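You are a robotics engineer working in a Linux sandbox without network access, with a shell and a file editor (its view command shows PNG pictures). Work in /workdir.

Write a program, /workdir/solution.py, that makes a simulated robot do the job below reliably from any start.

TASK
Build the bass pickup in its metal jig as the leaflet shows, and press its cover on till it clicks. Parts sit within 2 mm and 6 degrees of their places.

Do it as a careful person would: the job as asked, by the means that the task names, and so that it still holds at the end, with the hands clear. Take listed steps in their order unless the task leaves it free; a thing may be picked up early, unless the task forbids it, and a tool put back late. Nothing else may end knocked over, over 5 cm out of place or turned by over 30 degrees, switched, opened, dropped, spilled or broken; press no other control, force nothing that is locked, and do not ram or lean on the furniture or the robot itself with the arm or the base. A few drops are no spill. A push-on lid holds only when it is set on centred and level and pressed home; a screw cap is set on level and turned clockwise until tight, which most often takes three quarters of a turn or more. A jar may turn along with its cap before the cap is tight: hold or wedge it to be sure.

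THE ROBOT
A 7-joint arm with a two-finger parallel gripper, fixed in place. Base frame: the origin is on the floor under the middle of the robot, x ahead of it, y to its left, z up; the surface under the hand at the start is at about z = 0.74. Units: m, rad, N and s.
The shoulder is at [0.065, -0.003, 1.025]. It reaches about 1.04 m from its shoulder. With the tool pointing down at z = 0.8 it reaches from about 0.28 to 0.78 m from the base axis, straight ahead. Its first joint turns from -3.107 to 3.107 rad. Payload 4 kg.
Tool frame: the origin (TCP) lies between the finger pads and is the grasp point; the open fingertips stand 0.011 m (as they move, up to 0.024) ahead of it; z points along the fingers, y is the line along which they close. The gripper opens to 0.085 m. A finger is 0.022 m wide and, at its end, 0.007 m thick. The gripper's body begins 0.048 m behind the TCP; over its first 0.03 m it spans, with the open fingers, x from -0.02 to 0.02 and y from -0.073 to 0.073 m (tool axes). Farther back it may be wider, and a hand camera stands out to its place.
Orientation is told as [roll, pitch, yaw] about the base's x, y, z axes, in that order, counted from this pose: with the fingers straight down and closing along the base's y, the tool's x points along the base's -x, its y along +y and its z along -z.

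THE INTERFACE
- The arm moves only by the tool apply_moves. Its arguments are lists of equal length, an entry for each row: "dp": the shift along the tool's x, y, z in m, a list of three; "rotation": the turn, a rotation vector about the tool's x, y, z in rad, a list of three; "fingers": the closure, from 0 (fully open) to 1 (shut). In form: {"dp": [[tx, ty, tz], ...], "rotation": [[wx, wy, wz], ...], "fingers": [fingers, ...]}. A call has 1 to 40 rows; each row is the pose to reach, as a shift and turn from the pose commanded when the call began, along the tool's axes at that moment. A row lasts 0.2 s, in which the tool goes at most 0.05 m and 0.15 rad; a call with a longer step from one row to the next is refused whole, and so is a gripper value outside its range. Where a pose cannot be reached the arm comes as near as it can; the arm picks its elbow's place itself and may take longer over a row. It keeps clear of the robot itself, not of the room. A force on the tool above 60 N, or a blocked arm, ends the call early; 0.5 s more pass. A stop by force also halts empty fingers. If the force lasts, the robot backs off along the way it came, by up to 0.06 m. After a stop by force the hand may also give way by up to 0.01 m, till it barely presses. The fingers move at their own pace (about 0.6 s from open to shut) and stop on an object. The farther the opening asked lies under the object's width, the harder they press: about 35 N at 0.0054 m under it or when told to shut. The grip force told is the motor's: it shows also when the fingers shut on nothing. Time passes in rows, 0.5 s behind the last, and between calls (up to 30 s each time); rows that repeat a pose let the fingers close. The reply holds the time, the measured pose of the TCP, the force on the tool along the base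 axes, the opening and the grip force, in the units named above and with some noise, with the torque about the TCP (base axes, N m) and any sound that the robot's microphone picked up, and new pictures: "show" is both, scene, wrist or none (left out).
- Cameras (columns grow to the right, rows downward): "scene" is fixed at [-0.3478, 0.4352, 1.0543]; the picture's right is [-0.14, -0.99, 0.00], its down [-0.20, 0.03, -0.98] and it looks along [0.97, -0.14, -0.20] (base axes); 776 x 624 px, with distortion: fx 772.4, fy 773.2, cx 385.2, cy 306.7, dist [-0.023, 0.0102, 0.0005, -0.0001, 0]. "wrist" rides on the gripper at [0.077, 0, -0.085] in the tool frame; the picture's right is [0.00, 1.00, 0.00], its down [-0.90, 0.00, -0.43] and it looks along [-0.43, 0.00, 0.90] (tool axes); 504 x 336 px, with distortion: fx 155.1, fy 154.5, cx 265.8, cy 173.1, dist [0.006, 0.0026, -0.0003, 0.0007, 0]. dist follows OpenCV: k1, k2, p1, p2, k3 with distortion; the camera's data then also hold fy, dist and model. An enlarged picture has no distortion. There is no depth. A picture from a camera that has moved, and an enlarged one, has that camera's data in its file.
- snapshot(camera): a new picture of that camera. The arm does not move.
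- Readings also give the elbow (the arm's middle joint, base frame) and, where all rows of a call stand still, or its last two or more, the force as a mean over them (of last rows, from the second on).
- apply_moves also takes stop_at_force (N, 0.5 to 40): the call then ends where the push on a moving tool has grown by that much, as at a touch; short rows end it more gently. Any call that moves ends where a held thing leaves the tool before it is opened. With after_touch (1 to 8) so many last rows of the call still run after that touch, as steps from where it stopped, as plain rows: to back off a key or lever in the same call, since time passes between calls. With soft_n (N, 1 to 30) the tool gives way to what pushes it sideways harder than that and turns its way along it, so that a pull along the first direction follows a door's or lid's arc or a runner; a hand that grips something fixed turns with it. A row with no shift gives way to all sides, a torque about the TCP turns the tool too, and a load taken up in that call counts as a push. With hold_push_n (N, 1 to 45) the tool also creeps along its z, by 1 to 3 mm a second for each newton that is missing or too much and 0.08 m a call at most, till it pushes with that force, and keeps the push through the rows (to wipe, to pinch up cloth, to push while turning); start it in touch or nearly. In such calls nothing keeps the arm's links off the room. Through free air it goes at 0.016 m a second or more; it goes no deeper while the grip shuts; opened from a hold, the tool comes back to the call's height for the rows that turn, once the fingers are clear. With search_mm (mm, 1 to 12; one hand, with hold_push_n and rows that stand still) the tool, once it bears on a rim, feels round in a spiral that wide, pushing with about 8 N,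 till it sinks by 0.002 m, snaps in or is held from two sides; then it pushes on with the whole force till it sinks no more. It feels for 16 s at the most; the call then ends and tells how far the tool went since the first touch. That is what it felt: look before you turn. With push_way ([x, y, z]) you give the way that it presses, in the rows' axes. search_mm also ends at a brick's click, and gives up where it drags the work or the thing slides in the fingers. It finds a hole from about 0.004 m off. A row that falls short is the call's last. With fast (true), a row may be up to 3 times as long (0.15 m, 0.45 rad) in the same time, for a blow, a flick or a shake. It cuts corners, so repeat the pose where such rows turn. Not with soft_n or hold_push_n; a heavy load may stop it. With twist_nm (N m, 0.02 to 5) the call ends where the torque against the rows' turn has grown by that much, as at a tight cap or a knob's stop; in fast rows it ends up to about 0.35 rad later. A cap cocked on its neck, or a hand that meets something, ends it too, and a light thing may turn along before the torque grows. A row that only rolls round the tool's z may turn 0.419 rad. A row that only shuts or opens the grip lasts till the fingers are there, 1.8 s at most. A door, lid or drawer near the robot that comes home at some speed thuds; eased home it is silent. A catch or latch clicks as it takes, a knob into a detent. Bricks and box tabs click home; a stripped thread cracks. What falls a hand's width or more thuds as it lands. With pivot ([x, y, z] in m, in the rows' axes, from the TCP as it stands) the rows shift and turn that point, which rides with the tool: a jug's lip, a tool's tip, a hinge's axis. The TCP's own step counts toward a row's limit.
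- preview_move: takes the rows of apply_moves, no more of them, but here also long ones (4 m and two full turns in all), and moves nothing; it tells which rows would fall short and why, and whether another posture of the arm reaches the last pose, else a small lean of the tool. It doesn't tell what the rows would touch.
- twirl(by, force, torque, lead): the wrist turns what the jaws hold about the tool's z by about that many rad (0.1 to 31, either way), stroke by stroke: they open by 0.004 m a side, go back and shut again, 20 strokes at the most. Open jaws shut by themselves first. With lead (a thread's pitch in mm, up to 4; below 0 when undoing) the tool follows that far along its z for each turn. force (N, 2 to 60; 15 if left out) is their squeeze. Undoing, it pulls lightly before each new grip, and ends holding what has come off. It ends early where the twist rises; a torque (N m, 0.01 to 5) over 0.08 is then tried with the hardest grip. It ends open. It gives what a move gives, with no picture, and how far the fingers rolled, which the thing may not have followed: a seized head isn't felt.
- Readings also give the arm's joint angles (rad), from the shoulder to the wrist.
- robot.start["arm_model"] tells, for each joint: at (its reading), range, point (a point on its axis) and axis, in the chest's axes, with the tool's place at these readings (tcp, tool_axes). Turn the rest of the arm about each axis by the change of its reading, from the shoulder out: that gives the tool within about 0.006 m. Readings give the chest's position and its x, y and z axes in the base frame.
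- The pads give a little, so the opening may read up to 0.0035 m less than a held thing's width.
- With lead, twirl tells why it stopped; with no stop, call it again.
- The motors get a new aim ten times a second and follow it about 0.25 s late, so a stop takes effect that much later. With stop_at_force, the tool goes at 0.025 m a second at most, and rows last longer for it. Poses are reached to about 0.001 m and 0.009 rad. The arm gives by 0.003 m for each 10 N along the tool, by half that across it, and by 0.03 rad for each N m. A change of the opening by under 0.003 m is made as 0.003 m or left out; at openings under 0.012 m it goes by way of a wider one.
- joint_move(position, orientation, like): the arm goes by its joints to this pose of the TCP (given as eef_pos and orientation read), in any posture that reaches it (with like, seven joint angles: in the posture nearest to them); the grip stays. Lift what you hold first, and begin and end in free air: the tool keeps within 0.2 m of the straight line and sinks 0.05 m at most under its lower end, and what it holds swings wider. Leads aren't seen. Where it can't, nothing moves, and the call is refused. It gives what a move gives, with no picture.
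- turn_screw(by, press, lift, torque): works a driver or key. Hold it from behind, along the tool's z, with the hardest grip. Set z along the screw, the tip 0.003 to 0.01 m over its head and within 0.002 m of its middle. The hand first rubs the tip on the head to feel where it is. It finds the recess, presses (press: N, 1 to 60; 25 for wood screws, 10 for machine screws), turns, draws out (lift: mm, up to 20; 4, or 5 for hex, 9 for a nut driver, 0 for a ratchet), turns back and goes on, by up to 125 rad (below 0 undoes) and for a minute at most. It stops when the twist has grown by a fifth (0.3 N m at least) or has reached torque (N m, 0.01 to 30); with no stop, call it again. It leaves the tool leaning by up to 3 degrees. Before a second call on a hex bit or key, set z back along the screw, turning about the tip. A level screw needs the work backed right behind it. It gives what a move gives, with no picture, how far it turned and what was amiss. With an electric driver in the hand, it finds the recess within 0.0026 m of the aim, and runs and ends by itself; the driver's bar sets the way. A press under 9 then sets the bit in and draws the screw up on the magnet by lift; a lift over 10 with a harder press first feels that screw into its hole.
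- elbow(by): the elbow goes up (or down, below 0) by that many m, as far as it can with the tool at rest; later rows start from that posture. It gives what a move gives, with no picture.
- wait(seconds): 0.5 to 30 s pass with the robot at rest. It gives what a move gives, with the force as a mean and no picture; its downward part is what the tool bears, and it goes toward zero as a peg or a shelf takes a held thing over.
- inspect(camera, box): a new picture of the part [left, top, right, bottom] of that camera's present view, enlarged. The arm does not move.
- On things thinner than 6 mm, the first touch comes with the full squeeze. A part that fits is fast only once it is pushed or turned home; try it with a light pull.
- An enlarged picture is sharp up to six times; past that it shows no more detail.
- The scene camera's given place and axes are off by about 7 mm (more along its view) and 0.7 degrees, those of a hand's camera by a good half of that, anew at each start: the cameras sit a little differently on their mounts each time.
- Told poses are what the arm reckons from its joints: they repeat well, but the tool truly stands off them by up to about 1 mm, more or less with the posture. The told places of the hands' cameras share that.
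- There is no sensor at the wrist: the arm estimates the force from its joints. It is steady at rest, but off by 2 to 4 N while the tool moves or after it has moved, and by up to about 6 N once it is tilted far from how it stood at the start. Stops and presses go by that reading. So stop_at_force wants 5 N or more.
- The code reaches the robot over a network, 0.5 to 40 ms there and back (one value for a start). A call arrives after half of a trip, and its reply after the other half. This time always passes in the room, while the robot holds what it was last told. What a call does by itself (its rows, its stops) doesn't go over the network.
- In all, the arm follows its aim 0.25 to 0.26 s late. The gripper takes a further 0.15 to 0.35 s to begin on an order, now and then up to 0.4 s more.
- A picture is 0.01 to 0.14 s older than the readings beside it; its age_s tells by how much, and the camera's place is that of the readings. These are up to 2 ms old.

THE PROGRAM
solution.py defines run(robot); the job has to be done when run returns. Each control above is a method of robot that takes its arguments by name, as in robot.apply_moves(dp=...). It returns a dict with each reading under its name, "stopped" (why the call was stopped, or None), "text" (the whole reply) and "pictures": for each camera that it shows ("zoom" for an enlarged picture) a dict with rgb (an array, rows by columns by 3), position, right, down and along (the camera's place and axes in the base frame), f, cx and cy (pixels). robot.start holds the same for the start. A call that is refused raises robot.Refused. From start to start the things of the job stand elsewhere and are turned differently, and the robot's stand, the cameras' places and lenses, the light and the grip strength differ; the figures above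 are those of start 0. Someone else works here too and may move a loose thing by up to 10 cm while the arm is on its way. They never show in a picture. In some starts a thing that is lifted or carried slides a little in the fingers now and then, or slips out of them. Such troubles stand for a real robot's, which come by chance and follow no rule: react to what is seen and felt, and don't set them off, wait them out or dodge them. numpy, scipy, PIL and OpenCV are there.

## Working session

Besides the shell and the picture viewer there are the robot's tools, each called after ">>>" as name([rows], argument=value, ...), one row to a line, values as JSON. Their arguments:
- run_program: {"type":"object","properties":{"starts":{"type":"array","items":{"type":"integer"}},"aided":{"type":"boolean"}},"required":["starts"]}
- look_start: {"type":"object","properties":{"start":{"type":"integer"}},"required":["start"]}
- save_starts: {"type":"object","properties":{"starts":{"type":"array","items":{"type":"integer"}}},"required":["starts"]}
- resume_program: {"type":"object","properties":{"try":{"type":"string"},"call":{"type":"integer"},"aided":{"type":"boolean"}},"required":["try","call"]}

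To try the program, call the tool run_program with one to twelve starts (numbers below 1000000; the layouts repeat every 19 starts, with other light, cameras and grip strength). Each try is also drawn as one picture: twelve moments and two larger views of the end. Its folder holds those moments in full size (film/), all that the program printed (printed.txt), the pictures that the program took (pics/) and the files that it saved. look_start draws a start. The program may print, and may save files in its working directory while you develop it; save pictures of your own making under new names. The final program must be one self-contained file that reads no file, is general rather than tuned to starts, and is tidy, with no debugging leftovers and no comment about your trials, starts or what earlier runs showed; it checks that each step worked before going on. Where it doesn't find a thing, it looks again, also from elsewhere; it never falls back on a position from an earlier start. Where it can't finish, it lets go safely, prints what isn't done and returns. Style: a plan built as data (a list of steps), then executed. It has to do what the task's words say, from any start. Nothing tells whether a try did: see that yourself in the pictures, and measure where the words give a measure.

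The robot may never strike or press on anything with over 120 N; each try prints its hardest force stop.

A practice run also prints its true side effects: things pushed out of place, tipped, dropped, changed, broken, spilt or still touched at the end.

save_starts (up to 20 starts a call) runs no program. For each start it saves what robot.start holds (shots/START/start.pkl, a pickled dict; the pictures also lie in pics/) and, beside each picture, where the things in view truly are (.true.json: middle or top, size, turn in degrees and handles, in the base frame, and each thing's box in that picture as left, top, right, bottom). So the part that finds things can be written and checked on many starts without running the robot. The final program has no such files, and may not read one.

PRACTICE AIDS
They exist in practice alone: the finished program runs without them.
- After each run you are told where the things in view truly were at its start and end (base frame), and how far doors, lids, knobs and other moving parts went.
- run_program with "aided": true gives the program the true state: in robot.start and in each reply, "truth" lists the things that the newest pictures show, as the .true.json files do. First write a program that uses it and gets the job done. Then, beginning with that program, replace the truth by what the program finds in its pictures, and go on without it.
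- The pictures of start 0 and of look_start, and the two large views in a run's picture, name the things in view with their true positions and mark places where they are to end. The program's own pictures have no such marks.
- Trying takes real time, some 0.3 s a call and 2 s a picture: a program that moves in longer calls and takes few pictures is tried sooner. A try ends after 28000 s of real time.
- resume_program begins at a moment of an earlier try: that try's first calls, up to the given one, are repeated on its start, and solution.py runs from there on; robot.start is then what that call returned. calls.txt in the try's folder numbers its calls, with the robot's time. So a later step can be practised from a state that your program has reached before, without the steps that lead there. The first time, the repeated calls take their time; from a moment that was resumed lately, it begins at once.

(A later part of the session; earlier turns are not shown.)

```bash
cd /workdir; cat dev/src/e_scene.py
```

```text
# ---------------------------------------------------------------- the mat and the space over it

TABLE_ABOUT = 0.74
OVER_EVERYTHING = 0.31
CELL = 0.01
LEAFLET_LEAN = 25 * DEG
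ELBOW_RADIUS = 0.06
LEAFLET_CARD = np.array([box((-222, 222), (0, 150), (-70, 315))])


class Mat:
    """The green work mat. Its frame lies in the middle of its front edge, y pointing away from the robot."""

    def __init__(self, overviews, z):
        tints = np.concatenate([picture.tint[picture.tint > 0.12] for picture in overviews])
        if len(tints) < 1500:
            raise Trouble("the work mat is not in view")
        self.least_tint, self.z = np.median(tints) - 0.15, z
        spots = np.vstack([p.on_plane(np.argwhere(self.largest_piece(p))[::3, ::-1], z) for p in overviews])
        self.middle = spots.mean(0)
        angle = cv2.minAreaRect(spots[:, :2].astype(np.float32))[2] * DEG
        away = np.arctan2(self.middle[1], self.middle[0]) - np.pi / 2
        turn = spin(away + wrap(4 * (angle - away)) / 4)
        low, high = np.percentile(carry(inv(turn), spots), [0.05, 99.95], axis=0)
        self.pose = turn @ frame(((low[0] + high[0]) / 2, low[1], z))
        self.half_width, self.depth = (high[0] - low[0]) / 2, high[1] - low[1]

    def green(self, picture):
        return picture.tint > self.least_tint

    def largest_piece(self, picture):
        pieces, _ = ndimage.label(ndimage.binary_opening(self.green(picture), iterations=2))
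        return pieces == np.bincount(pieces[pieces > 0], minlength=2).argmax()

    def margin(self, points):
        """How far points lie inside the mat's edges."""
        x, y, _ = np.moveaxis(carry(inv(self.pose), points), -1, 0)
        return np.minimum(self.half_width - abs(x), np.minimum(y, self.depth - y))

    def at(self, x, y, height=0.0):
        return self.pose @ frame((x, y, height))


def find_leaflet(picture, mat):
    """The pose of the leaflet's card, which leans back from the straight line where it hides the mat."""
    x, y = np.meshgrid(np.arange(0.01 - mat.half_width, mat.half_width - 0.01, 0.004), np.arange(0.2, 0.6, MM), indexing="ij")
    wide = ndimage.binary_opening(~ndimage.binary_fill_holes(mat.largest_piece(picture)), disc(6))
    hidden = picture.sample(wide, carry(mat.pose, np.stack([x, y, 0 * x + 3 * MM], -1)))
    ends = np.c_[x[:, 0], y[0, hidden.argmax(1)]][hidden.any(1)]
    lines = (abs((ends - end) @ [-np.sin(yaw), np.cos(yaw)]) < 4 * MM for end in ends[::4] for yaw in np.arange(-35, 36) * DEG)
    foot = ends[max(lines, key=np.sum, default=[])]
    if len(foot) < 60:
        raise Trouble("the leaflet is not in view")
    slope, offset = np.polyfit(*foot.T, 1)
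    middle = (foot[0, 0] + foot[-1, 0]) / 2
    return mat.at(middle, slope * middle + offset) @ spin(np.arctan(slope)) @ frame(turn=(-LEAFLET_LEAN, 0, 0))


class Room:
    """The space that the hand may use: wherever the camera has seen through to the mat, and straight above
    the mat, but for the leaflet. Low down it takes in the table's rim; higher up, things may overhang."""

    def __init__(self, mat, overviews, things):
        self.leaflet = find_leaflet(max(overviews, key=lambda p: carry(inv(mat.pose), p.camera[:3, 3])[1]), mat)
        self.table, self.corner = mat.z, mat.at(-mat.half_width - 0.1, -0.3)
        ticks = [np.arange(0, span, CELL) for span in (2 * mat.half_width + 0.2, mat.depth + 0.3, 0.42)]
        cells = carry(self.corner, np.stack(np.meshgrid(*ticks, indexing="ij"), -1))
        x, _, z = np.moveaxis(carry(inv(mat.pose), cells), -1, 0)
        free = mat.half_width - abs(x) > np.select([z < 0.095, z < OVER_EVERYTHING - 0.04], [-0.012, 0.055], 0.0)
        for picture in overviews:
            covered = mat.largest_piece(picture) | picture.silhouettes(things, 3 * MM)
            free |= picture.sample(ndimage.binary_fill_holes(ndimage.binary_closing(covered, disc(4))), cells)
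        self.distance = (ndimage.distance_transform_edt(free) - ndimage.distance_transform_edt(~free)) * CELL

    def clearance(self, points):
        cells = carry(inv(self.corner), points).T / CELL
        from_sides = ndimage.map_coordinates(self.distance, cells, order=1, mode="nearest").min() - 0.7 * CELL
        return min(from_sides, box_distance(LEAFLET_CARD, carry(inv(self.leaflet), points)))

    def leeway(self, tool, body):
        """The clearance of the elbow and of some points that ride with the tool."""
        return min(self.clearance(carry(tool, body)), self.clearance(forearm(tool)[None, :3, 3]) - ELBOW_RADIUS)


# ---------------------------------------------------------------- finding things

SEARCH_CELL = 1.25 * MM
LEAST_QUALITY = {JIG: 0.35, BLOCK: 0.5, COVER: 0.5, BASEPLATE: 0.38, BOBBIN: 0.5, BAR: 0.66, BAR_ON_SIDE: 0.66,
                 LYING_POLE: 0.42, POLE: 0.55}
LEAST_SUPPORT = {COVER: 0.22, BASEPLATE: 0.18, BOBBIN: 0.27, BAR: 0.25, BAR_ON_SIDE: 0.25, LYING_POLE: 0.22, POLE: 0.35}
LOOSE_SHAPES = (BLOCK, COVER, BASEPLATE, BOBBIN, BAR, BAR_ON_SIDE, LYING_POLE, POLE)


def outline_matches(picture, shape, z, where, count):
    """The likeliest level poses of a shape with its foot at z and its middle within a mask of the picture."""
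    top = z + shape.outline[0, 2]
    spots = picture.on_plane(np.argwhere(where)[:, ::-1], top)
    if not len(spots):
        return []
    reach = norm(shape.outline[:, :2], axis=1).max() + 4 * SEARCH_CELL
    low, high = spots.min(0) - reach, spots.max(0) + reach
    x, y = np.meshgrid(np.arange(low[0], high[0], SEARCH_CELL), np.arange(low[1], high[1], SEARCH_CELL))
    grid = np.stack([x, y, 0 * x + top], -1)
    blur = max(0.1, 0.4 * SEARCH_CELL / picture.pixel_size(frame(spots.mean(0))))
    flat = cv2.remap(cv2.GaussianBlur(picture.tones, (0, 0), blur), picture.project(grid).astype(np.float32), None,
                     cv2.INTER_LINEAR, borderMode=cv2.BORDER_REPLICATE)
    field = edge_field(flat, 0.7).ravel()
    inside = picture.sample(where, grid)
    inside &= (grid[..., :2] > low[:2] + reach - MM).all(2) & (grid[..., :2] < high[:2] - reach + MM).all(2)
    cells = np.flatnonzero(inside)
    if not len(cells):
        return []
    outline = shape.outline[::len(shape.outline) // 48 + 1]
    yaws = np.arange(0, np.pi, 2 * SEARCH_CELL / reach) if shape is not POLE else [0.0]
    scores = []
    for yaw in yaws:
        steps = np.rint(carry(spin(yaw), outline[:, :3])[:, :2] / SEARCH_CELL).astype(int) @ [1, x.shape[1]]
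        ways = ((outline[:, 3] + 1j * outline[:, 4]) * np.exp(1j * yaw)) ** 2
        scores.append((field[cells[:, None] + steps] @ ways.conj().astype(field.dtype)).real / len(outline))
    score, best_yaw, places = np.max(scores, 0), np.argmax(scores, 0), grid.reshape(-1, 3)[cells]
    poses = []
    while len(poses) < count and score.max() > 0.2:
        i = score.argmax()
        poses.append(frame((*places[i, :2], z), (0, 0, yaws[best_yaw[i]])))
        score[norm(places - places[i], axis=1) < 8 * MM] = 0
    return poses


def beside_outline(picture, thing, offset):
    """The points in view that lie this far outside a thing's outline."""
    outline = thing.shape.outline
    points = carry(thing.pose, outline[:, :3] + offset * np.cross(outline[:, 3:], [0, 0, 1.0]))
    return points[picture.shows(points)]


def mean_at(picture, image, points):
    return picture.sample(image, points).sum() / max(1, len(points))


def in_view(picture, thing):
    return picture.shows(carry(thing.pose, thing.shape.outline[:, :3])).mean()


def pole_fit(picture, guess, leeway, blockers=()):
    """Fits an upright pole, turned to face the camera as its close-up drawing does."""
    away = guess[:2, 3] - picture.camera[:2, 3]
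    guess = frame(guess[:3, 3], (0, 0, np.arctan2(away[1], away[0])))
    edges = POLE_TOP if picture.pixel_size(guess) < 0.55 * MM else POLE.edges
    guess = best_guess(picture, edges, shifted(guess, 1.5 * leeway[0], leeway[0] / 2), 0.3 * MM, blockers)
    return fit([picture], edges, guess, leeway, blockers=blockers)


def fit_held(picture, part):
    """Fits a part that is in the fingers, where it can have slid along the pads or turned between them."""
    edges = POLE_IN_HAND if part.shape is POLE else part.shape.edges
    pose, quality = fit([picture], edges, part.pose, slack(1, 1, 0.3, 0.5, 0.7, 0.5), COARSE[2:])
    if quality < 0.55:
        pinch = picture.tool @ rise(0.018)
        slides = [pinch @ frame((x * MM, 0, z * MM), (0, pitch * DEG, 0)) @ inv(pinch) @ part.pose
                  for x in range(-8, 9) for z in np.arange(-4.5, 9.1, 1.5) for pitch in range(-15, 16, 5)]
        guess = best_guess(picture, edges, slides, 0.6 * MM)
        slid = fit([picture], edges, guess, slack(1, 1, 1.5, 1, 4, 1), COARSE[2:])
        dbg('  slid', sv(inv(part.pose) @ pose), round(quality, 2), '->', sv(inv(part.pose) @ slid[0]), round(slid[1], 2))  #DBG
        if slid[1] > quality + 0.08:
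            return slid
    return pose, quality


def confirm(picture, mat, shape, guess, known=(), height_doubt=0.5):
    """The thing that stands on the mat near a guessed pose, if the picture bears it out: by its edges,
    by the mat all round it and none within it, and by its being dark if it should be."""
    if shape is POLE:
        pose, quality = pole_fit(picture, guess, slack(1, 1, 0, 0, 0, 0))
    else:
        guess = best_guess(picture, shape.edges, shifted(guess, 3 * MM, 1.5 * MM), 0.8 * MM)
        pose, quality = fit([picture], shape.edges, guess, slack(2, 2, height_doubt, 0, 0, 3), COARSE[1:])
    thing, green, light = Thing(shape, pose), mat.green(picture), picture.tones[..., 0]
    inside, outside = beside_outline(picture, thing, -2 * MM), beside_outline(picture, thing, 4 * MM)
    outside = outside[~picture.sample(picture.silhouettes([*known, thing], MM) & ~green, outside)]
    ends = picture.agreement(pose, shape.outline[abs(shape.outline[:, 4]) > 0.7]).mean()
    good = (quality > LEAST_QUALITY[shape] and in_view(picture, thing) > 0.7
            and mean_at(picture, green, inside) < 0.25 and mean_at(picture, green, outside) > 0.35)
    if shape.kind in (BAR, BOBBIN):
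        good = good and ends > 0.25 and mean_at(picture, light, inside) < 1.5 * mean_at(picture, light, outside)
    if shape is LYING_POLE:
        good = good and ends > 0.25 and mean_at(picture, light, inside) > 1.2 * mean_at(picture, light, outside)
    if shape.kind is BAR or shape is LYING_POLE:
        good = good and mean_at(picture, green, outside) > 0.6
    TRACE.append((shape.name, pose, quality, mean_at(picture, green, inside), mean_at(picture, green, outside), in_view(picture, thing), mean_at(picture, light, inside) / (1e-6 + mean_at(picture, light, outside)), ends, good))  #DBG
    return thing if good else None


def gone(picture, mat, thing):
    """Whether the picture shows the bare mat where a thing was."""
    inside = beside_outline(picture, thing, -2.5 * MM)
    return len(inside) > len(thing.shape.outline) / 3 and mean_at(picture, mat.green(picture), inside) > 0.5


TRACE = []  #DBG


def unexplained(picture, mat, things):
    """The pixels over the mat that show neither the mat, the hand nor one of the things."""
    odd = ~mat.green(picture) & ~picture.silhouettes(things, 1.5 * MM)
    spots = picture.on_plane(np.argwhere(odd)[:, ::-1], mat.z + 0.015)
    odd[odd] = (mat.margin(spots) > -0.012) & picture.shows(spots)
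    return odd


def poles_in_holes(picture, bobbin):
    """The poles that stand in a loose bobbin's holes."""
    poles = []
    for x in COLUMNS:
        guess = bobbin.pose @ frame((x * MM, 0, 0))
        if picture.pixel_size(guess) < 0.7 * MM:
            pose, quality = pole_fit(picture, guess, slack(0.4, 0.4, 0, 0, 0, 0), [bobbin])
            top, rim = beside_outline(picture, Thing(POLE, pose), -2 * MM), beside_outline(picture, bobbin, -2 * MM)
            brightness = mean_at(picture, picture.tones[..., 0], top) / (1e-6 + mean_at(picture, picture.tones[..., 0], rim))
            TRACE.append(("pole in hole", pose, quality, 0, 1, 1, brightness, 1, quality > LEAST_QUALITY[POLE] and brightness > 1.1))  #DBG
            if quality > LEAST_QUALITY[POLE] and brightness > 1.1:
                poles.append(Thing(POLE, pose))
    return poles


def detect(picture, mat, known):
    """The loose things that a picture shows on the mat, apart from the known ones."""
    found = []
    odd = unexplained(picture, mat, known)
    pixel = picture.pixel_size(frame(picture.on_plane(picture.size[None] / 2, mat.z)[0]))
    pieces, _ = ndimage.label(ndimage.binary_opening(mat.green(picture), iterations=2))
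    open_mat = (pieces > 0) & (np.bincount(pieces.ravel())[pieces] * pixel ** 2 > 0.015 ** 2)    # not just through a hole
    from_mat = ndimage.distance_transform_edt(~open_mat) * pixel
    odd |= (pieces > 0) & ~open_mat & ~picture.silhouettes(known, 1.5 * MM)
    for shape in LOOSE_SHAPES:
        where = odd & (from_mat > shape.size[1] / 4) & (from_mat < shape.size[1] + 0.01)
        for guess in outline_matches(picture, shape, mat.z, where, 12 if shape is POLE else 4):
            if picture.sample(odd, carry(guess, shape.outline[:, :3] * [0.8, 0.8, 1])).mean() > 0.5:
                thing = confirm(picture, mat, shape, guess, known + found)
                if thing:
                    found += [thing] + (poles_in_holes(picture, thing) if shape is BOBBIN else [])
                    odd &= ~picture.silhouettes([thing], 1.5 * MM)
    return found


def along_sight(picture, shape, guess):
    """The poses that look much like a level one in this picture: nearer or farther, and leaning."""
    centre, eye = guess @ rise(shape.outline[0, 2]), picture.camera[:3, 3]
    sight = (eye - centre[:3, 3]) / (eye - centre[:3, 3])[2]
    slides = np.array([frame(sight * height) for height in np.arange(-22, 23, 1.5) * MM])
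    rolls, pitches = (np.arange(-32, 33, 8) * DEG if size > 0.02 else [0] for size in shape.size[1::-1])
    tilts = np.array([frame(turn=(roll, pitch, 0)) for roll in rolls for pitch in pitches])
    return (slides[:, None] @ centre @ tilts @ inv(centre) @ guess).reshape(-1, 4, 4)


def joint_support(views, shape, poses):
    """For each pose, how well two of the pictures bear out a shape's sides and both of its ends."""
    edges = shape.pattern[::len(shape.pattern) // 90 + 1]
    across = abs(edges[:, 4]) > 0.7
    groups = (edges[~across], edges[across & (edges[:, 0] > 0)], edges[across & (edges[:, 0] < 0)])
    sides, *ends = np.array([[picture.support(field, poses, group) for picture, field in views] for group in groups])
    return np.sort(0.6 * sides + 0.4 * np.minimum(*ends), axis=0)[-2]


def perched(thing, mat, others):
    """Whether a thing rests on one of the others. The cover is hollow, and a pole may stick in a hole."""
    points = skins([thing])
    over_mat = points[:, 2].min() - mat.z
    gaps = np.array([other.gap(points) for other in others])
    solid = [thing.shape is not COVER and not (thing.shape is POLE and other.shape is not JIG) for other in others]
    stands_out = thing.shape is not POLE or min(other.gap([thing.top[:3, 3]]) for other in others) > 6 * MM
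    return ((over_mat > 3 * MM or slant(thing.pose) > 6 * DEG) and stands_out
            and gaps.min() < 2.5 * MM and gaps[solid].min(initial=over_mat) > -2.5 * MM)


def find_perched(pictures, mat, kind, known):
    """The part of a kind, if any, that several pictures agree on as resting on one of the known things."""
    views, rated = [(picture, picture.new_edges(known if kind in (POLE, BAR) else [])) for picture in pictures], []
    for shape in (shape for shape in LOOSE_SHAPES if shape.kind is kind):
        for picture, height in itertools.product(pictures, (0.012, 0.036)):
            for guess in outline_matches(picture, shape, mat.z + height, ~mat.green(picture), 40 if kind is POLE else 6):
                poses = along_sight(picture, shape, guess)
                scores = joint_support(views, shape, poses)
                rated += [(scores[i], Thing(shape, poses[i])) for i in np.argsort(-scores)[:8]]
    on_mat = []
    for score, thing in sorted(rated, key=lambda pair: -pair[0]):
        if score < LEAST_SUPPORT[thing.shape]:
            break
        if not twin(thing, known) and all(norm(thing.top[:3, 3] - other.top[:3, 3]) > 0.02 for other in on_mat):
            leeway = slack(1.5, 1.5, 1.5, *(5 * (thing.shape.size[1::-1] > 0.02)), 4)
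            thing.pose, quality = fit(pictures, thing.shape.edges, thing.pose, leeway, FINE if kind is POLE else COARSE, known)
            dbg('  cand', thing.shape.size[2], round(score, 2), round(quality, 2), sv(thing.pose), perched(thing, mat, known))  #DBG
            if perched(thing, mat, known):
                return thing
            if abs(thing.pose[2, 3] - mat.z) < 3 * MM:
                on_mat.append(thing)
    return None


def twin(thing, others):
    """The one of the others that is the same thing, seen another time."""
    return next((other for other in others if other.shape.kind is thing.shape.kind
                 and min(other.gap([thing.middle]), thing.gap([other.middle])) < 3 * MM), None)


def find_jig(pictures, mat):
    """The jig, at whatever height the table turns out to be; its x axis runs to the robot's right."""
    for offset, picture in itertools.product((0, 0.012, -0.012), pictures):
        where = unexplained(picture, mat, []) & (ndimage.distance_transform_edt(~mat.green(picture)) > 20)
        for guess in outline_matches(picture, JIG, mat.z + offset, where, 2):
            jig = confirm(picture, mat, JIG, guess, height_doubt=8)
            if jig and in_view(picture, jig) > 0.9:
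                yaw = heading(mat.pose) + wrap(2 * (heading(jig.pose) - heading(mat.pose))) / 2
                return Thing(JIG, frame((*jig.pose[:2, 3], mat.z), (0, 0, yaw)))
    raise Trouble("the jig is not in view")
```

```bash
cd /workdir; cat dev/src/f_grasp.py
```

```text
# ---------------------------------------------------------------- choosing a grasp

CARRY_HEIGHT = 0.052
REGRASPING = 4              # the cost of a grasp in which a part cannot be set in
NOT_RIGHTING = 25           # the cost of a grasp in which a fallen part can be moved, but not set upright


@dataclass
class Grasp:
    thing: Thing
    tool: np.ndarray        # the tool's pose as the fingers shut
    shape: Shape            # the shape in which the thing is to be put down
    grip: np.ndarray        # that shape's pose in the tool's frame
    width: float
    opening: float
    cost: float
    square: bool            # whether the pads lie flat on the faces by which it goes into the jig


@functools.cache
def ways_to_grasp(shape):
    """Every way for the hand to come at a shape, each with its cost, the plainest first."""
    yaws, rolls = (range(0, 360, 15), [0]) if shape is POLE else ((0, 180), range(-16, 17, 4))
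    pitches = range(-40 if shape is shape.kind else -24, 57, 8)
    slides = (-0.75, 0, 0.75) if shape is POLE else (-1, -0.5, 0, 0.5, 1)
    ways = []
    for hold, yaw, slide, pitch, roll, spare in itertools.product(shape.holds, yaws, slides, pitches, rolls, (12, 6)):
        cost = (4 * (hold is not shape.holds[0]) + 2.5 * abs(slide) + abs(pitch) / 5 + abs(roll) / 2
                + 2 * (abs(pitch) > 8 or roll != 0) + (12 - spare) / 3)
        fingers = (frame((slide * hold.slide, 0, 0), (roll * DEG, 0, 0)) @ frame(turn=(0, pitch * DEG, 0))
                   @ rise(tip_reach(hold.width)) @ FINGERS_DOWN)
        ways.append((cost, hold, spin(yaw * DEG), fingers, spare * MM))
    return sorted(ways, key=lambda way: way[0])


def fingertip_height(part, hold, tool, spare, around, table):
    """The cost of the best height for the fingers, and that height, counted from the tool pose; or None.

    They must clear the table, other things and the part's other faces, and still get a bite of the pinched ones."""
    boxes = np.vstack([hand_boxes(hold.width + spare), hand_boxes(hold.width + 4 * MM)[5:]])
    lowest = table + 0.3 * MM - carry(tool, np.vstack([corners(tip) for tip in boxes[5::3]]))[:, 2].min()
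    heights = np.unique(np.maximum(lowest, np.arange(-4, 14) * MM))
    faces = carry(inv(tool) @ part.pose @ hold.pose, hold.faces) - heights[:, None, None, None] * tool[2, :3]
    bites = np.minimum(11 * MM - abs(faces[..., 0]), tip_reach(hold.width) - faces[..., 2]).max(2).min(1)
    found = []
    for height, bite in zip(heights[bites > 1.5 * MM][::-1], bites[bites > 1.5 * MM][::-1]):
        gap = hand_gap(boxes, rise(height) @ tool, around)
        if gap < MM or hand_gap(boxes, rise(height) @ tool, skins([part])) < 0.6 * MM:
            break
        cost = abs(height - max(0, lowest)) / 1.5 + max(0, 4.5 * MM - bite) + 8 * max(0, 2.5 * MM - bite) + max(0, 4 * MM - gap)
        found.append((cost / MM, height))
    return min(found, default=None)


def can_stand(grip, width):
    """Whether a part that is held like this can be set flat on the mat without the hand's touching it."""
    points = hand_points(width)
    behind_tips = np.maximum(0, tip_reach(width) - points[:, 2])
    return (carry(inv(grip), points)[:, 2] > 0.8 * MM + 0.1 * behind_tips).all()


def best_grasp(thing, others, room, wanted_yaw, failed, serves, ceiling=np.inf):
    """The plainest way to take a thing that keeps the hand clear of the others and of the room, or None.

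    Tool poses like those that have failed are shunned, and so are grasps that do not serve to set the part in.
    A fallen part is best taken so that it can be set upright."""
    around = skins(others)
    around = around[norm(around - thing.pose[:3, 3], axis=1) < 0.2]
    best = None
    for cost, hold, turn, fingers, spare in ways_to_grasp(thing.shape):
        if cost >= ceiling:
            break
        part = Thing(thing.shape, thing.pose @ turn)
        tool = part.pose @ hold.pose @ fingers
        if not (reachable(tool, ROLL_LIMIT - 0.15) and reachable(rise(CARRY_HEIGHT + 0.004) @ tool, ROLL_LIMIT - 0.15)):
            continue
        cost += 0.4 * abs(posture(tool)[5] - wanted_yaw) + 4 * (not reachable(tool, ROLL_LIMIT - 0.4))
        cost += 6 * sum(apart(tool, other) < 0.015 and norm(to_vector(inv(other) @ tool)[3:]) < 0.3 for other in failed)
        found = cost < ceiling and fingertip_height(part, hold, tool, spare, around, room.table)
        if not found:
            continue
        tool = rise(found[1]) @ tool
        leeway = min(room.leeway(rise(h) @ tool, hand_points(hold.width + spare)) for h in (0, CARRY_HEIGHT / 2, CARRY_HEIGHT))
        cost += found[0] + max(0, 0.018 - leeway) / 0.004
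        shape, grip = part.shape, inv(tool) @ part.pose
        square = shape is shape.kind and hold is shape.holds[0] and abs(grip[1, 2]) < 0.01
        if shape is not shape.kind:
            if abs(fingers[2, 1]) < 0.01 and can_stand(grip @ shape.righting, hold.width):
                shape, grip = shape.kind, grip @ shape.righting
            else:
                cost += NOT_RIGHTING
        if leeway > MM and cost < ceiling:
            grasp = Grasp(thing, tool, shape, grip, hold.width, hold.width + spare, cost, square)
            grasp.cost += REGRASPING * (square and not serves(grasp))
            if grasp.cost < ceiling:
                best, ceiling = grasp, grasp.cost
    return best
```

```bash
cd /workdir; head -c 29000 dev/src/g_job.py
```

```text
# ---------------------------------------------------------------- the job

RELEASE = 4 * MM
SEATED_WITHIN = 1.4 * MM


@dataclass
class Seat:
    """Where a part goes: its place on the part that guides it, and from how high above that it is guided."""
    name: str
    shape: Shape
    guide: str
    place: tuple
    lead_in: float

    def on(self, guide_pose):
        return guide_pose @ frame(np.array(self.place) * MM)


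class Builder:
    """Keeps track of what is where, and carries out the steps of the plan."""

    def __init__(self, robot):
        self.arm = Arm(robot)
        self.mat = self.room = None
        self.built = {}             # the jig and the parts in it, by name
        self.loose = []             # the things on the mat
        self.seat = None            # the seat that is being filled
        self.held = None            # the grasp of the part in the hand
        self.dropped = None         # a part that has just left the fingers, as it was then
        self.astray = []            # parts that are to be looked for, each where it may have come to rest
        self.failed = []            # tool poses from which a part could not be seen or taken
        self.searches = 0

    @property
    def jig(self):
        return self.built["the jig"]

    def standing(self, but=None):
        return [thing for thing in [*self.built.values(), *self.loose] if thing is not but]

    def in_hand(self):
        return Thing(self.held.shape, self.arm.pose @ self.held.grip)

    # ------------------------------------------------------------ moving

    def mind_grip(self):
        if self.held and (self.arm.opening < self.held.width - 4 * MM or "left the tool" in str(self.arm.stopped)):
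            self.dropped, self.held = self.in_hand(), None
            self.astray.append(self.dropped)
            raise Trouble(f"the {self.dropped.shape.name} left the fingers")

    def go(self, *stations, **options):
        """A move through free air."""
        self.arm.move(*stations, **options)
        self.mind_grip()
        if self.arm.stopped or norm(self.arm.pose[:3, 3] - stations[-1][:3, 3]) > 4 * MM:
            raise Trouble(f"the arm fell short of its aim ({self.arm.stopped or 'it was not stopped'})")

    def lower_to(self, tool):
        """Goes slowly, and no farther than a light touch. Gives how far above its aim the tool has stayed."""
        self.arm.move(tool, stride=0.004, stop_at_force=10)
        self.mind_grip()
        return self.arm.pose[2, 3] - tool[2, 3]

    def touch(self, place, doubt=2 * MM):
        """Presses lightly on a level face with the shut fingertips. Gives how much higher than expected it is."""
        tool = fingertips_on(place)
        self.arm.set_opening(0)
        self.lower_to(rise(-doubt) @ tool)
        self.arm.move(rise(-3 * MM) @ self.arm.pose, stride=0.002, in_touch=True)
        excess = self.arm.pose[2, 3] - tool[2, 3]
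        dbg('touch', round(excess / MM, 2), self.arm.force)  #DBG
        self.go(rise(excess + 0.012) @ tool, stride=0.006)
        return excess

    def body(self):
        """Points on the hand and on what it holds, in the tool's frame."""
        if not self.held:
            return hand_points(self.arm.asked)
        return np.vstack([hand_points(self.held.width), carry(self.held.grip, self.held.shape.skin)])

    def lifted(self, tool):
        """The tool pose, raised till the hand and its load are over all that stands on the mat."""
        return rise(max(0.0, self.mat.z + CARRY_HEIGHT - carry(tool, self.body())[:, 2].min())) @ tool

    def lift(self):
        self.go(self.lifted(self.arm.aim), stride=0.01)

    def leeway(self, tools):
        body = self.body()
        return min(self.room.leeway(tool, body) if reachable(tool) else -1.0 for tool in tools)

    def travel(self, goal, opening=None):
        """Goes to a tool pose, or above it, by the shortest of a few routes that keeps clear of the room.

        Given an opening, the fingers narrow to it as they leave, or widen to it once they are there."""
        opening = self.arm.asked if opening is None else opening
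        self.arm.asked = min(self.arm.asked, opening)
        start, end = self.lifted(self.arm.aim), self.lifted(goal)
        hub = self.mat.at(0, 0.12)[:2, 3]
        ways = [[], [frame((*(hub - tool[:2, 3]), 0)) @ tool for tool in (start, end)],
                [within_reach(at_height(tool, self.mat.z + OVER_EVERYTHING)) for tool in (start, end)]]
        ways[2:2] = [ways[1][:1], ways[1][1:]]
        enough = min(0.02, self.leeway([start, end]) - 0.004)
        rated = [min(enough, self.leeway(path([start, *way, end], 0.02))) for way in ways]
        dbg('travel', np.round(rated, 3))  #DBG
        if max(rated) < min(0.0, enough):
            raise Trouble("there is no clear way for the hand")
        first = [start] if start[2, 3] > self.arm.aim[2, 3] + MM else []
        self.go(*first, *ways[int(np.argmax(rated))], end)
        self.arm.keep_elbow_up()
        if opening > self.arm.asked:
            self.arm.set_opening(opening)

    # ------------------------------------------------------------ looking over the mat

    def station(self, x, y, yaw):
        return within_reach(self.mat.at(x, y, OVER_EVERYTHING) @ spin(yaw * DEG) @ FINGERS_DOWN)

    def tiles(self, rows):
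        """Enlarged pictures of the mat, from left to right along some rows."""
        cross = np.array([[-0.19, 0, 0], [0.19, 0, 0], [0, -0.12, 0], [0, 0.12, 0]])
        return [self.arm.look(carry(self.mat.at(0.62 * side * self.mat.half_width, y), cross))
                for y in rows for side in (0, -1, 1)]

    def survey(self):
        """Finds the mat, the jig and the parts, calibrates the camera, and learns where the hand may go."""
        height = TABLE_ABOUT + OVER_EVERYTHING
        self.go(at_height(self.arm.aim, height))
        overviews = [self.arm.look()]
        for _ in range(2):
            x, y, _ = Mat(overviews, TABLE_ABOUT).middle
            self.go(within_reach(frame((x, y, height), (0, 0, np.arctan2(y, x) - np.pi)) @ frame((0.06, 0, 0)) @ FINGERS_DOWN))
            overviews.append(self.arm.look())
        self.mat, tiles = Mat(overviews, TABLE_ABOUT), []
        side = self.mat.half_width
        for x, y, yaw, rows in ((0, 0, -90, [0.07]), (0.07 - side, 0.19, 0, []),
                                (0, 0.25, -90, [0.19, 0.33]), (side - 0.125, 0.19, -180, [])):
            self.go(self.station(x, y, yaw))
            overviews.append(self.arm.look())
            tiles += self.tiles(rows)
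        self.mat = Mat(overviews, TABLE_ABOUT)
        self.built["the jig"] = find_jig(tiles[3:] + tiles[:3], self.mat)
        self.room = Room(self.mat, overviews, [self.jig])
        views = self.views_of_jig() + [tile for tile in tiles if in_view(tile, self.jig) > 0.6]
        plate = self.jig.pose @ rise(JIG_TOP * MM)
        self.travel(fingertips_on(plate), 0)
        excess = self.touch(plate, doubt=0.015)
        if abs(excess) > 0.015:
            raise Trouble("the jig is not where it was seen")
        self.jig.pose = rise(excess) @ self.jig.pose
        calibrate(self.arm, self.jig, views)
        self.mat = Mat(overviews, self.jig.pose[2, 3])
        for tile in tiles:
            self.notice(tile)
        self.room = Room(self.mat, overviews, self.standing())
        dbg('survey', sv(self.jig.pose), [t.shape.name[:3] for t in self.loose], keep=self)  #DBG

    def views_of_jig(self):
        pictures = []
        for yaw, lean_x, lean_y in ((-180, 0, 0), (-180, 0, 20), (-180, 20, 0), (-90, 20, 0),
                                    (-90, 0, 0), (0, 20, 0), (0, 0, -20), (0, 0, 0)):
            lean = frame((0, 0, 0.02), (lean_x * DEG, lean_y * DEG, 0))
            tool = within_reach(self.jig.pose @ lean @ spin(yaw * DEG) @ frame((0.025, 0, 0.09)) @ FINGERS_DOWN)
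            if self.leeway([tool]) > 0.01:
                self.travel(tool)
                pictures.append(self.arm.look(self.jig.corners(0.01)))
        return pictures

    def views_around(self, thing):
        """Pictures of a thing's place and its surroundings from three sides."""
        x, y, _ = carry(inv(self.mat.pose), thing.middle)
        side = self.mat.half_width - 0.12
        above = self.mat.at(np.clip(x, -side, side), np.clip(y, 0, 0.25), 0.155)
        square = corners([(-1, -1, 0), (1, 1, 0)]) * (0.08 + thing.shape.kind.size[0] / 2)
        area, pictures = carry(self.mat.at(x, y, 0.015), square), []
        for yaw in (0, -90, -180, -45, -135, 45, -225):
            tool = within_reach(above @ spin(yaw * DEG) @ frame((0.02, 0, 0)) @ FINGERS_DOWN)
            if len(pictures) < 3 and self.leeway([tool]) > 0.01:
                self.travel(tool, FULL_OPENING)
                pictures.append(self.arm.look(area))
                _LOG['log'][-1].update(tag='around', things=[(t.shape.name, t.shape is not t.shape.kind, t.pose) for t in self.standing()])  #DBG
        if len(pictures) < 2:
            raise Trouble(f"the camera does not get round the {thing.shape.name}")
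        return pictures

    def notice(self, picture, known=()):
        """Brings the list of loose things up to date with a picture. Gives those that it shows."""
        seen = []
        for thing in detect(picture, self.mat, [*self.built.values(), *known]):
            old = twin(thing, self.loose)
            seen.append(old and old.shape is not thing.shape and confirm(picture, self.mat, old.shape, old.pose) or thing)
        self.loose = seen + [old for old in self.loose if not gone(picture, self.mat, old) and not twin(old, seen)]
        return seen

    def search(self):
        """Looks the mat over again, from other places each time."""
        self.searches += 1
        shift = (0.06, -0.09, 0.0)[self.searches % 3]
        for y, rows in ((0.03, [0.07]), (0.22, [0.19, 0.33])):
            self.travel(self.station(shift, y, -90), FULL_OPENING)
            for tile in self.tiles(rows):
                self.notice(tile)

    # ------------------------------------------------------------ picking up and putting aside

    def grasp_for(self, thing, without=None, ceiling=np.inf):
        others = [other for other in self.standing(but=thing) if other is not without]
        if thing.shape is BOBBIN and any(other.shape is POLE and thing.gap([other.pose[:3, 3]]) < MM for other in others):
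            return None
        return best_grasp(thing, others, self.room, heading(self.jig.pose), self.failed, self.serves, ceiling)

    def serves(self, grasp):
        return grasp.shape is not self.seat.shape or self.release_height(grasp) is not None

    def choose(self, kind):
        """The grasp to go for next: of a part of this kind, or else of a part that hems one in."""
        parts = [thing for thing in self.loose if thing.shape.kind is kind]
        for ceiling in (3, 8, np.inf):
            grasps = list(filter(None, (self.grasp_for(part, ceiling=ceiling) for part in parts)))
            if grasps:
                return min(grasps, key=lambda grasp: grasp.cost)
        in_the_way = (other for part in parts for other in self.loose if other is not part and other.shape.holds
                      and part.gap(skins([other])) < 0.03 and self.grasp_for(part, without=other))
        return next(filter(None, map(self.grasp_for, in_the_way)), None)

    def fetch(self, kind):
        """Picks up what is chosen, after a fresh look at it and at what stands around it."""
        searched = False
        for _ in range(8):
            grasp = self.choose(kind)
            if not grasp:
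                if searched:
                    break
                searched = True
                self.search()
                continue
            self.failed.append(grasp.tool)
            self.travel(grasp.tool, grasp.opening)
            picture = self.arm.look(grasp.thing.corners(0.04))
            thing = twin(grasp.thing, self.notice(picture))
            dbg('look', grasp.thing.shape.name, sv(grasp.thing.pose), thing and sv(inv(grasp.thing.pose) @ thing.pose)[:2])  #DBG
            if not thing:
                self.loose = [other for other in self.loose if other is not grasp.thing]
                if gone(picture, self.mat, grasp.thing):
                    continue
                return self.astray.append(grasp.thing)
            self.failed.pop()
            grasp = self.grasp_for(thing)
            if grasp:
                return self.pick(grasp)
        self.astray = [Thing(kind, thing.pose) for thing in self.standing() if thing.shape in (JIG, BLOCK, COVER)]
        raise Trouble(f"no {kind.name} is where the hand can take it")

    def retrieve(self, lost):
        """Looks where a part went astray. If it has come to rest on something, it is picked up at once."""
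        pictures = self.views_around(lost)
        self.loose = [thing for thing in self.loose if thing.shape is BLOCK or not any(gone(p, self.mat, thing) for p in pictures)]
        part = find_perched(pictures, self.mat, lost.shape.kind, self.standing())
        dbg('retrieve', lost.shape.name, sv(lost.pose), part and sv(part.pose))  #DBG
        for picture in pictures:
            self.notice(picture, [part] if part else [])
        if part and sum(apart(tool, part.pose) < 0.015 for tool in self.failed) < 3:
            grasp = self.grasp_for(part)
            if grasp:
                self.astray.append(part)
                self.pick(grasp)
                self.astray.clear()

    def pick(self, grasp):
        dbg('pick', sv(grasp.grip), 'cost', round(grasp.cost, 1), 'open', round(grasp.opening / MM), 'slant', round(slant(grasp.tool) / DEG))  #DBG
        self.failed.append(grasp.tool)
        self.travel(grasp.tool, grasp.opening)
        self.go(rise(0.026) @ grasp.tool, stride=0.012)
        if self.lower_to(grasp.tool) > 2 * MM:
            raise Trouble(f"the fingers met something over the {grasp.thing.shape.name}")
        grasp.grip = frame(to_vector(inv(self.arm.pose) @ grasp.tool)[:3] * [1, 0, 1]) @ grasp.grip
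        self.arm.set_opening(0)
        dbg('shut', round(self.arm.opening / MM, 1), self.arm.force, sv(inv(grasp.tool) @ self.arm.pose))  #DBG
        if abs(self.arm.opening - grasp.width) > 3.5 * MM:
            self.arm.set_opening(grasp.opening)
            raise Trouble(f"the fingers did not close on the {grasp.thing.shape.name}")
        self.failed.pop()
        self.held = grasp
        self.loose = [thing for thing in self.loose if thing is not grasp.thing]
        self.lift()

    def measure_grip(self, picture):
        """Finds how the part now sits in the fingers."""
        pose, quality = fit_held(picture, self.in_hand())
        dbg('held', sv(inv(self.in_hand().pose) @ pose), round(quality, 2))  #DBG
        if quality < 0.3:
            raise Trouble(f"the {self.held.shape.name} cannot be made out in the fingers")
        self.held.grip = inv(picture.tool) @ pose

    def free_spot(self):
        """The nearest pose on the mat where the held part can be put down and, if possible, be taken in a good way."""
        around, shape, free = skins(self.standing()), self.held.shape, []
        spots = [self.mat.at(x, y) @ spin(yaw * DEG) for x in np.arange(-0.26, 0.27, 0.02)
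                 for y in np.arange(0.05, 0.3, 0.02) for yaw in range(0, 360, 45)]
        for spot in sorted(spots, key=lambda spot: apart(spot, self.arm.pose) + 0.02 * self.turn_to(spot)):
            part, tool = Thing(shape, spot), spot @ inv(self.held.grip)
            if (reachable(tool, ROLL_LIMIT - 0.4) and part.gap(around) > 0.02
                    and hand_gap(hand_boxes(self.held.width + 8 * MM), tool, around) > 8 * MM
                    and self.leeway([tool, self.lifted(tool)]) > 0.015):
                if (self.grasp_for(part, ceiling=3 if shape is shape.kind else NOT_RIGHTING)
                        and self.leeway(between(self.lifted(self.arm.aim), self.lifted(tool), 0.02)) > 0):
                    return spot
                free.append(spot)
        if not free:
            raise Trouble("there is no free spot on the mat")
        return free[0]

    def turn_to(self, spot):
        return abs(posture(spot @ inv(self.held.grip))[5] - posture(self.arm.aim)[5])

    def put_aside(self):
        """Puts the held part down on the mat, with the hand leaning against it as when it was taken."""
        if not self.held:
            return
        spot = self.free_spot()
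        self.travel(spot @ inv(self.held.grip))
        self.go(rise(0.03) @ spot @ inv(self.held.grip), stride=0.012)
        short = self.lower_to(rise(-MM) @ spot @ inv(self.held.grip))
        dbg('aside', sv(spot), round(short / MM, 1), self.arm.force)  #DBG
        self.loose.append(Thing(self.held.shape, spot))
        self.release(8 * MM)
        self.lift()

    def release(self, spare):
        width, self.held = self.held.width, None
        self.arm.set_opening(width + spare)

    # ------------------------------------------------------------ setting parts in

    def register(self, picture, seat, part):
        """Finds the guiding part in a picture, and gives the seat's pose on it."""
        guide = self.built[seat.guide]
        blockers = [part] + [thing for thing in self.built.values() if thing is not guide]
        pose, quality = fit([picture], guide.shape.edges, guide.pose, slack(0.7, 0.7, 0.1, 0, 0, 0.4), COARSE[2:], blockers)
        dbg('guide', sv(inv(guide.pose) @ pose), round(quality, 2))  #DBG
        return seat.on(pose if quality > 0.3 else guide.pose)

    def release_height(self, grasp):
        """How near its seat the fingers can bring a part in this grasp; None if that is not well within its guide."""
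        tool = self.seat.on(self.built[self.seat.guide].pose) @ inv(grasp.grip)
        boxes = np.vstack([hand_boxes(grasp.width), hand_boxes(grasp.width + RELEASE)])
        around = skins(self.built.values())
        if grasp.square and slant(tool) < 14 * DEG and self.leeway([tool, rise(0.03) @ tool]) > 0:
            for height in np.arange(0, (self.seat.lead_in - 1.9) * MM, 0.5 * MM):
                if hand_gap(boxes, rise(height) @ tool, around) > 0.35 * MM:
                    return height
        return None

    def line_up(self, seat):
        """Brings the held part to just above its guide, as the pictures show both. Gives the seat's pose."""
        goal = seat.on(self.built[seat.guide].pose)
        self.travel(goal @ inv(self.held.grip))
        for look in range(4):
            mouth = Thing(seat.shape, rise(seat.lead_in * MM - seat.shape.size[2] / 2) @ goal)
            picture = self.arm.look(np.vstack([self.in_hand().corners(0.004), mouth.corners(0.012)]))
            self.measure_grip(picture)
            goal = self.register(picture, seat, self.in_hand())
            dbg('off', sv(inv(goal) @ self.in_hand().pose))  #DBG
            if look and apart(goal, self.in_hand().pose) < 1.2 * MM:
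                break
            self.go(rise((seat.lead_in + 2.5) * MM) @ goal @ inv(self.held.grip), stride=0.008)
        return goal

    def insert(self, seat):
        goal = self.line_up(seat)
        height, tool = self.release_height(self.held), goal @ inv(self.held.grip)
        if height is None:
            raise Trouble(f"{seat.name} has shifted too far in the fingers")
        for level in sorted({max(height, (seat.lead_in - 3.5) * MM), height}, reverse=True):
            short = self.lower_to(rise(level) @ tool)
            dbg('lower', round(level / MM, 1), 'short', round(short / MM, 1), sv(inv(goal) @ self.in_hand().pose)[:2], self.arm.force, self.arm.stopped)  #DBG
            if short > 1.3 * MM:
                self.arm.feel_for_hole()
                self.mind_grip()
                dbg('felt', sv(inv(goal) @ self.in_hand().pose), self.arm.force, self.arm.stopped)  #DBG
                break
        if self.arm.pose[2, 3] - tool[2, 3] > height + 1.3 * MM:
            raise Trouble(f"{seat.name} does not go in")
        self.release(RELEASE)
        self.go(rise(seat.shape.size[2] + 0.004) @ self.arm.aim, stride=0.008)
        return goal

    def check_seated(self, seat, goal):
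        """Gives the part as it sits, if the picture and a touch agree that it is in its seat."""
        part = Thing(seat.shape, goal)
        picture = self.arm.look(part.corners(0.012))
        goal = self.register(picture, seat, part)
        if seat.shape is POLE:
            pose, quality = pole_fit(picture, goal, slack(0.3, 0.3, 1, 0, 0, 0), [self.built[seat.guide]])
            pose = frame(pose[:3, 3] - goal[:3, 3]) @ goal
        else:
            pose, quality = fit([picture], seat.shape.edges, goal, slack(1, 1, 2, 3, 2, 2), COARSE[1:])
        off = to_vector(inv(goal) @ pose)
        dbg('seated', sv(inv(goal) @ pose), round(quality, 2))  #DBG
        looks_right = quality > 0.3 and norm(off[:2]) < 1.8 * MM and abs(off[2]) < 2.2 * MM and norm(off[3:]) < 2.2 * DEG
        if (looks_right or seat.shape is POLE) and (seat.shape in (BASEPLATE, COVER) or abs(self.touch(part.top)) < SEATED_WITHIN):
            self.astray.clear()
            return Thing(seat.shape, part.pose @ frame((*off[:2], 0), (0, 0, off[5])))
        self.astray = [part]
        raise Trouble(f"{seat.name} is not in its seat")

    def get_good_grip(self, seat):
        """Gets a part for the seat into the hand, by way of the mat if the first grasp does not serve."""
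        for _ in range(8):
            if self.held and self.held.shape is seat.shape and self.serves(self.held):
                return
            self.put_aside()
            if self.astray:
                self.retrieve(self.astray.pop())
            else:
                self.fetch(seat.shape)
        raise Trouble(f"the hand gets no good grip on {seat.name}")

    def set_in(self, seat):
        self.seat, goal = seat, seat.on(self.built[seat.guide].pose)
        dropped, self.dropped = self.dropped, None
        if not (dropped and apart(dropped.pose, goal) < 4 * MM):
            self.get_good_grip(seat)
            goal = self.insert(seat)
        self.built[seat.name] = self.check_seated(seat, goal)

    def press_home(self, seat):
        """Presses on the middle of the cover, harder and harder, till it clicks."""
        if seat.name not in self.built:
            self.set_in(seat)
        tool = fingertips_on(self.built[seat.name].top)
        self.arm.set_opening(0)
        self.lower_to(rise(3 * MM) @ tool)
        self.arm.heard.clear()
        idle, give = self.arm.force, np.zeros(3)
        for depth in np.arange(0, 0.04, 2 * MM):
            push = self.arm.force - idle
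            if self.arm.heard or self.arm.stopped or push[2] > 38:
                break
            give[:2] += 0.3 * MM * push[:2] * (norm(push[:2]) > 1.5)    # so that the cover is not dragged sideways
            self.arm.move(frame(give - [0, 0, depth]) @ tool, stride=MM, in_touch=True)
            dbg('press', round(depth / MM), sv(inv(tool) @ self.arm.pose)[:3], self.arm.force - idle, self.arm.heard)  #DBG
        self.arm.move(rise(MM) @ self.arm.pose, stride=0.004, in_touch=True)
        self.go(rise(0.02) @ tool, stride=0.008)
        if not any("snap" in sound or "click" in sound for sound in self.arm.heard):
            self.astray = [self.built.pop(seat.name)]
            raise Trouble("the cover has not clicked")

    def withdraw(self):
        self.travel(self.station(0, 0.1, -90), FULL_OPENING)

    def recover(self):
        """Gets the hand back into free air after a trouble."""
        if self.room:
            self.lift()

    def let_go(self):
        """Leaves the work with an empty hand."""
        if self.room:
            self.put_aside()
            self.withdraw()


# ---------------------------------------------------------------- the plan

@dataclass
class Step:
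    says: str
    action: object
    arguments: tuple = ()
    tries: int = 8


def make_plan():
    """The leaflet's steps. Each bobbin's poles go in from right to left, so that none hides the next hole."""
    seats = [Seat("the baseplate", BASEPLATE, "the jig", (0, 0, JIG_TOP + 0.6), 4.5),
             Seat("the ferrite bar", BAR, "the baseplate", (0, 0, 2), 4),
             Seat("the rear bobbin", BOBBIN, "the baseplate", (0, ROW, 10), 12),
             Seat("the front bobbin", BOBBIN, "the baseplate", (0, -ROW, 10), 12)]
    seats += [Seat(f"pole {number} of {bobbin.name}", POLE, bobbin.name, (x, 0, -7.5), 19.5)
              for bobbin in seats[2:] for number, x in enumerate(reversed(COLUMNS), 1)]
    cover = Seat("the cover", COVER, "the jig", (0, 0, JIG_TOP + 4.6), 20)
    return ([Step("find the jig and the parts", Builder.survey, tries=3)]
            + [Step(f"set in {seat.name}", Builder.set_in, (seat,)) for seat in seats + [cover]]
            + [Step("press the cover till it clicks", Builder.press_home, (cover,)),
               Step("take the hand away", Builder.withdraw)])


def carry_out(step, builder, troubles):
    for attempt in range(step.tries):
        try:
            if attempt:
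                builder.recover()
            step.action(builder, *step.arguments)
            return True
        except troubles as trouble:
            print(f"Trying to {step.says}: {trouble}.")
    return False


def run(robot):
    builder, plan, troubles = Builder(robot), make_plan(), (Trouble, robot.Refused)
    for index, step in enumerate(plan):
        dbg('=====', step.says)  #DBG
        if not carry_out(step, builder, troubles):
            carry_out(Step("let go safely", Builder.let_go, tries=3), builder, troubles)
            print("Not done: " + "; ".join(left.says for left in plan[index:]) + ".")
            return
    print("The pickup is built and its cover has clicked.")
```

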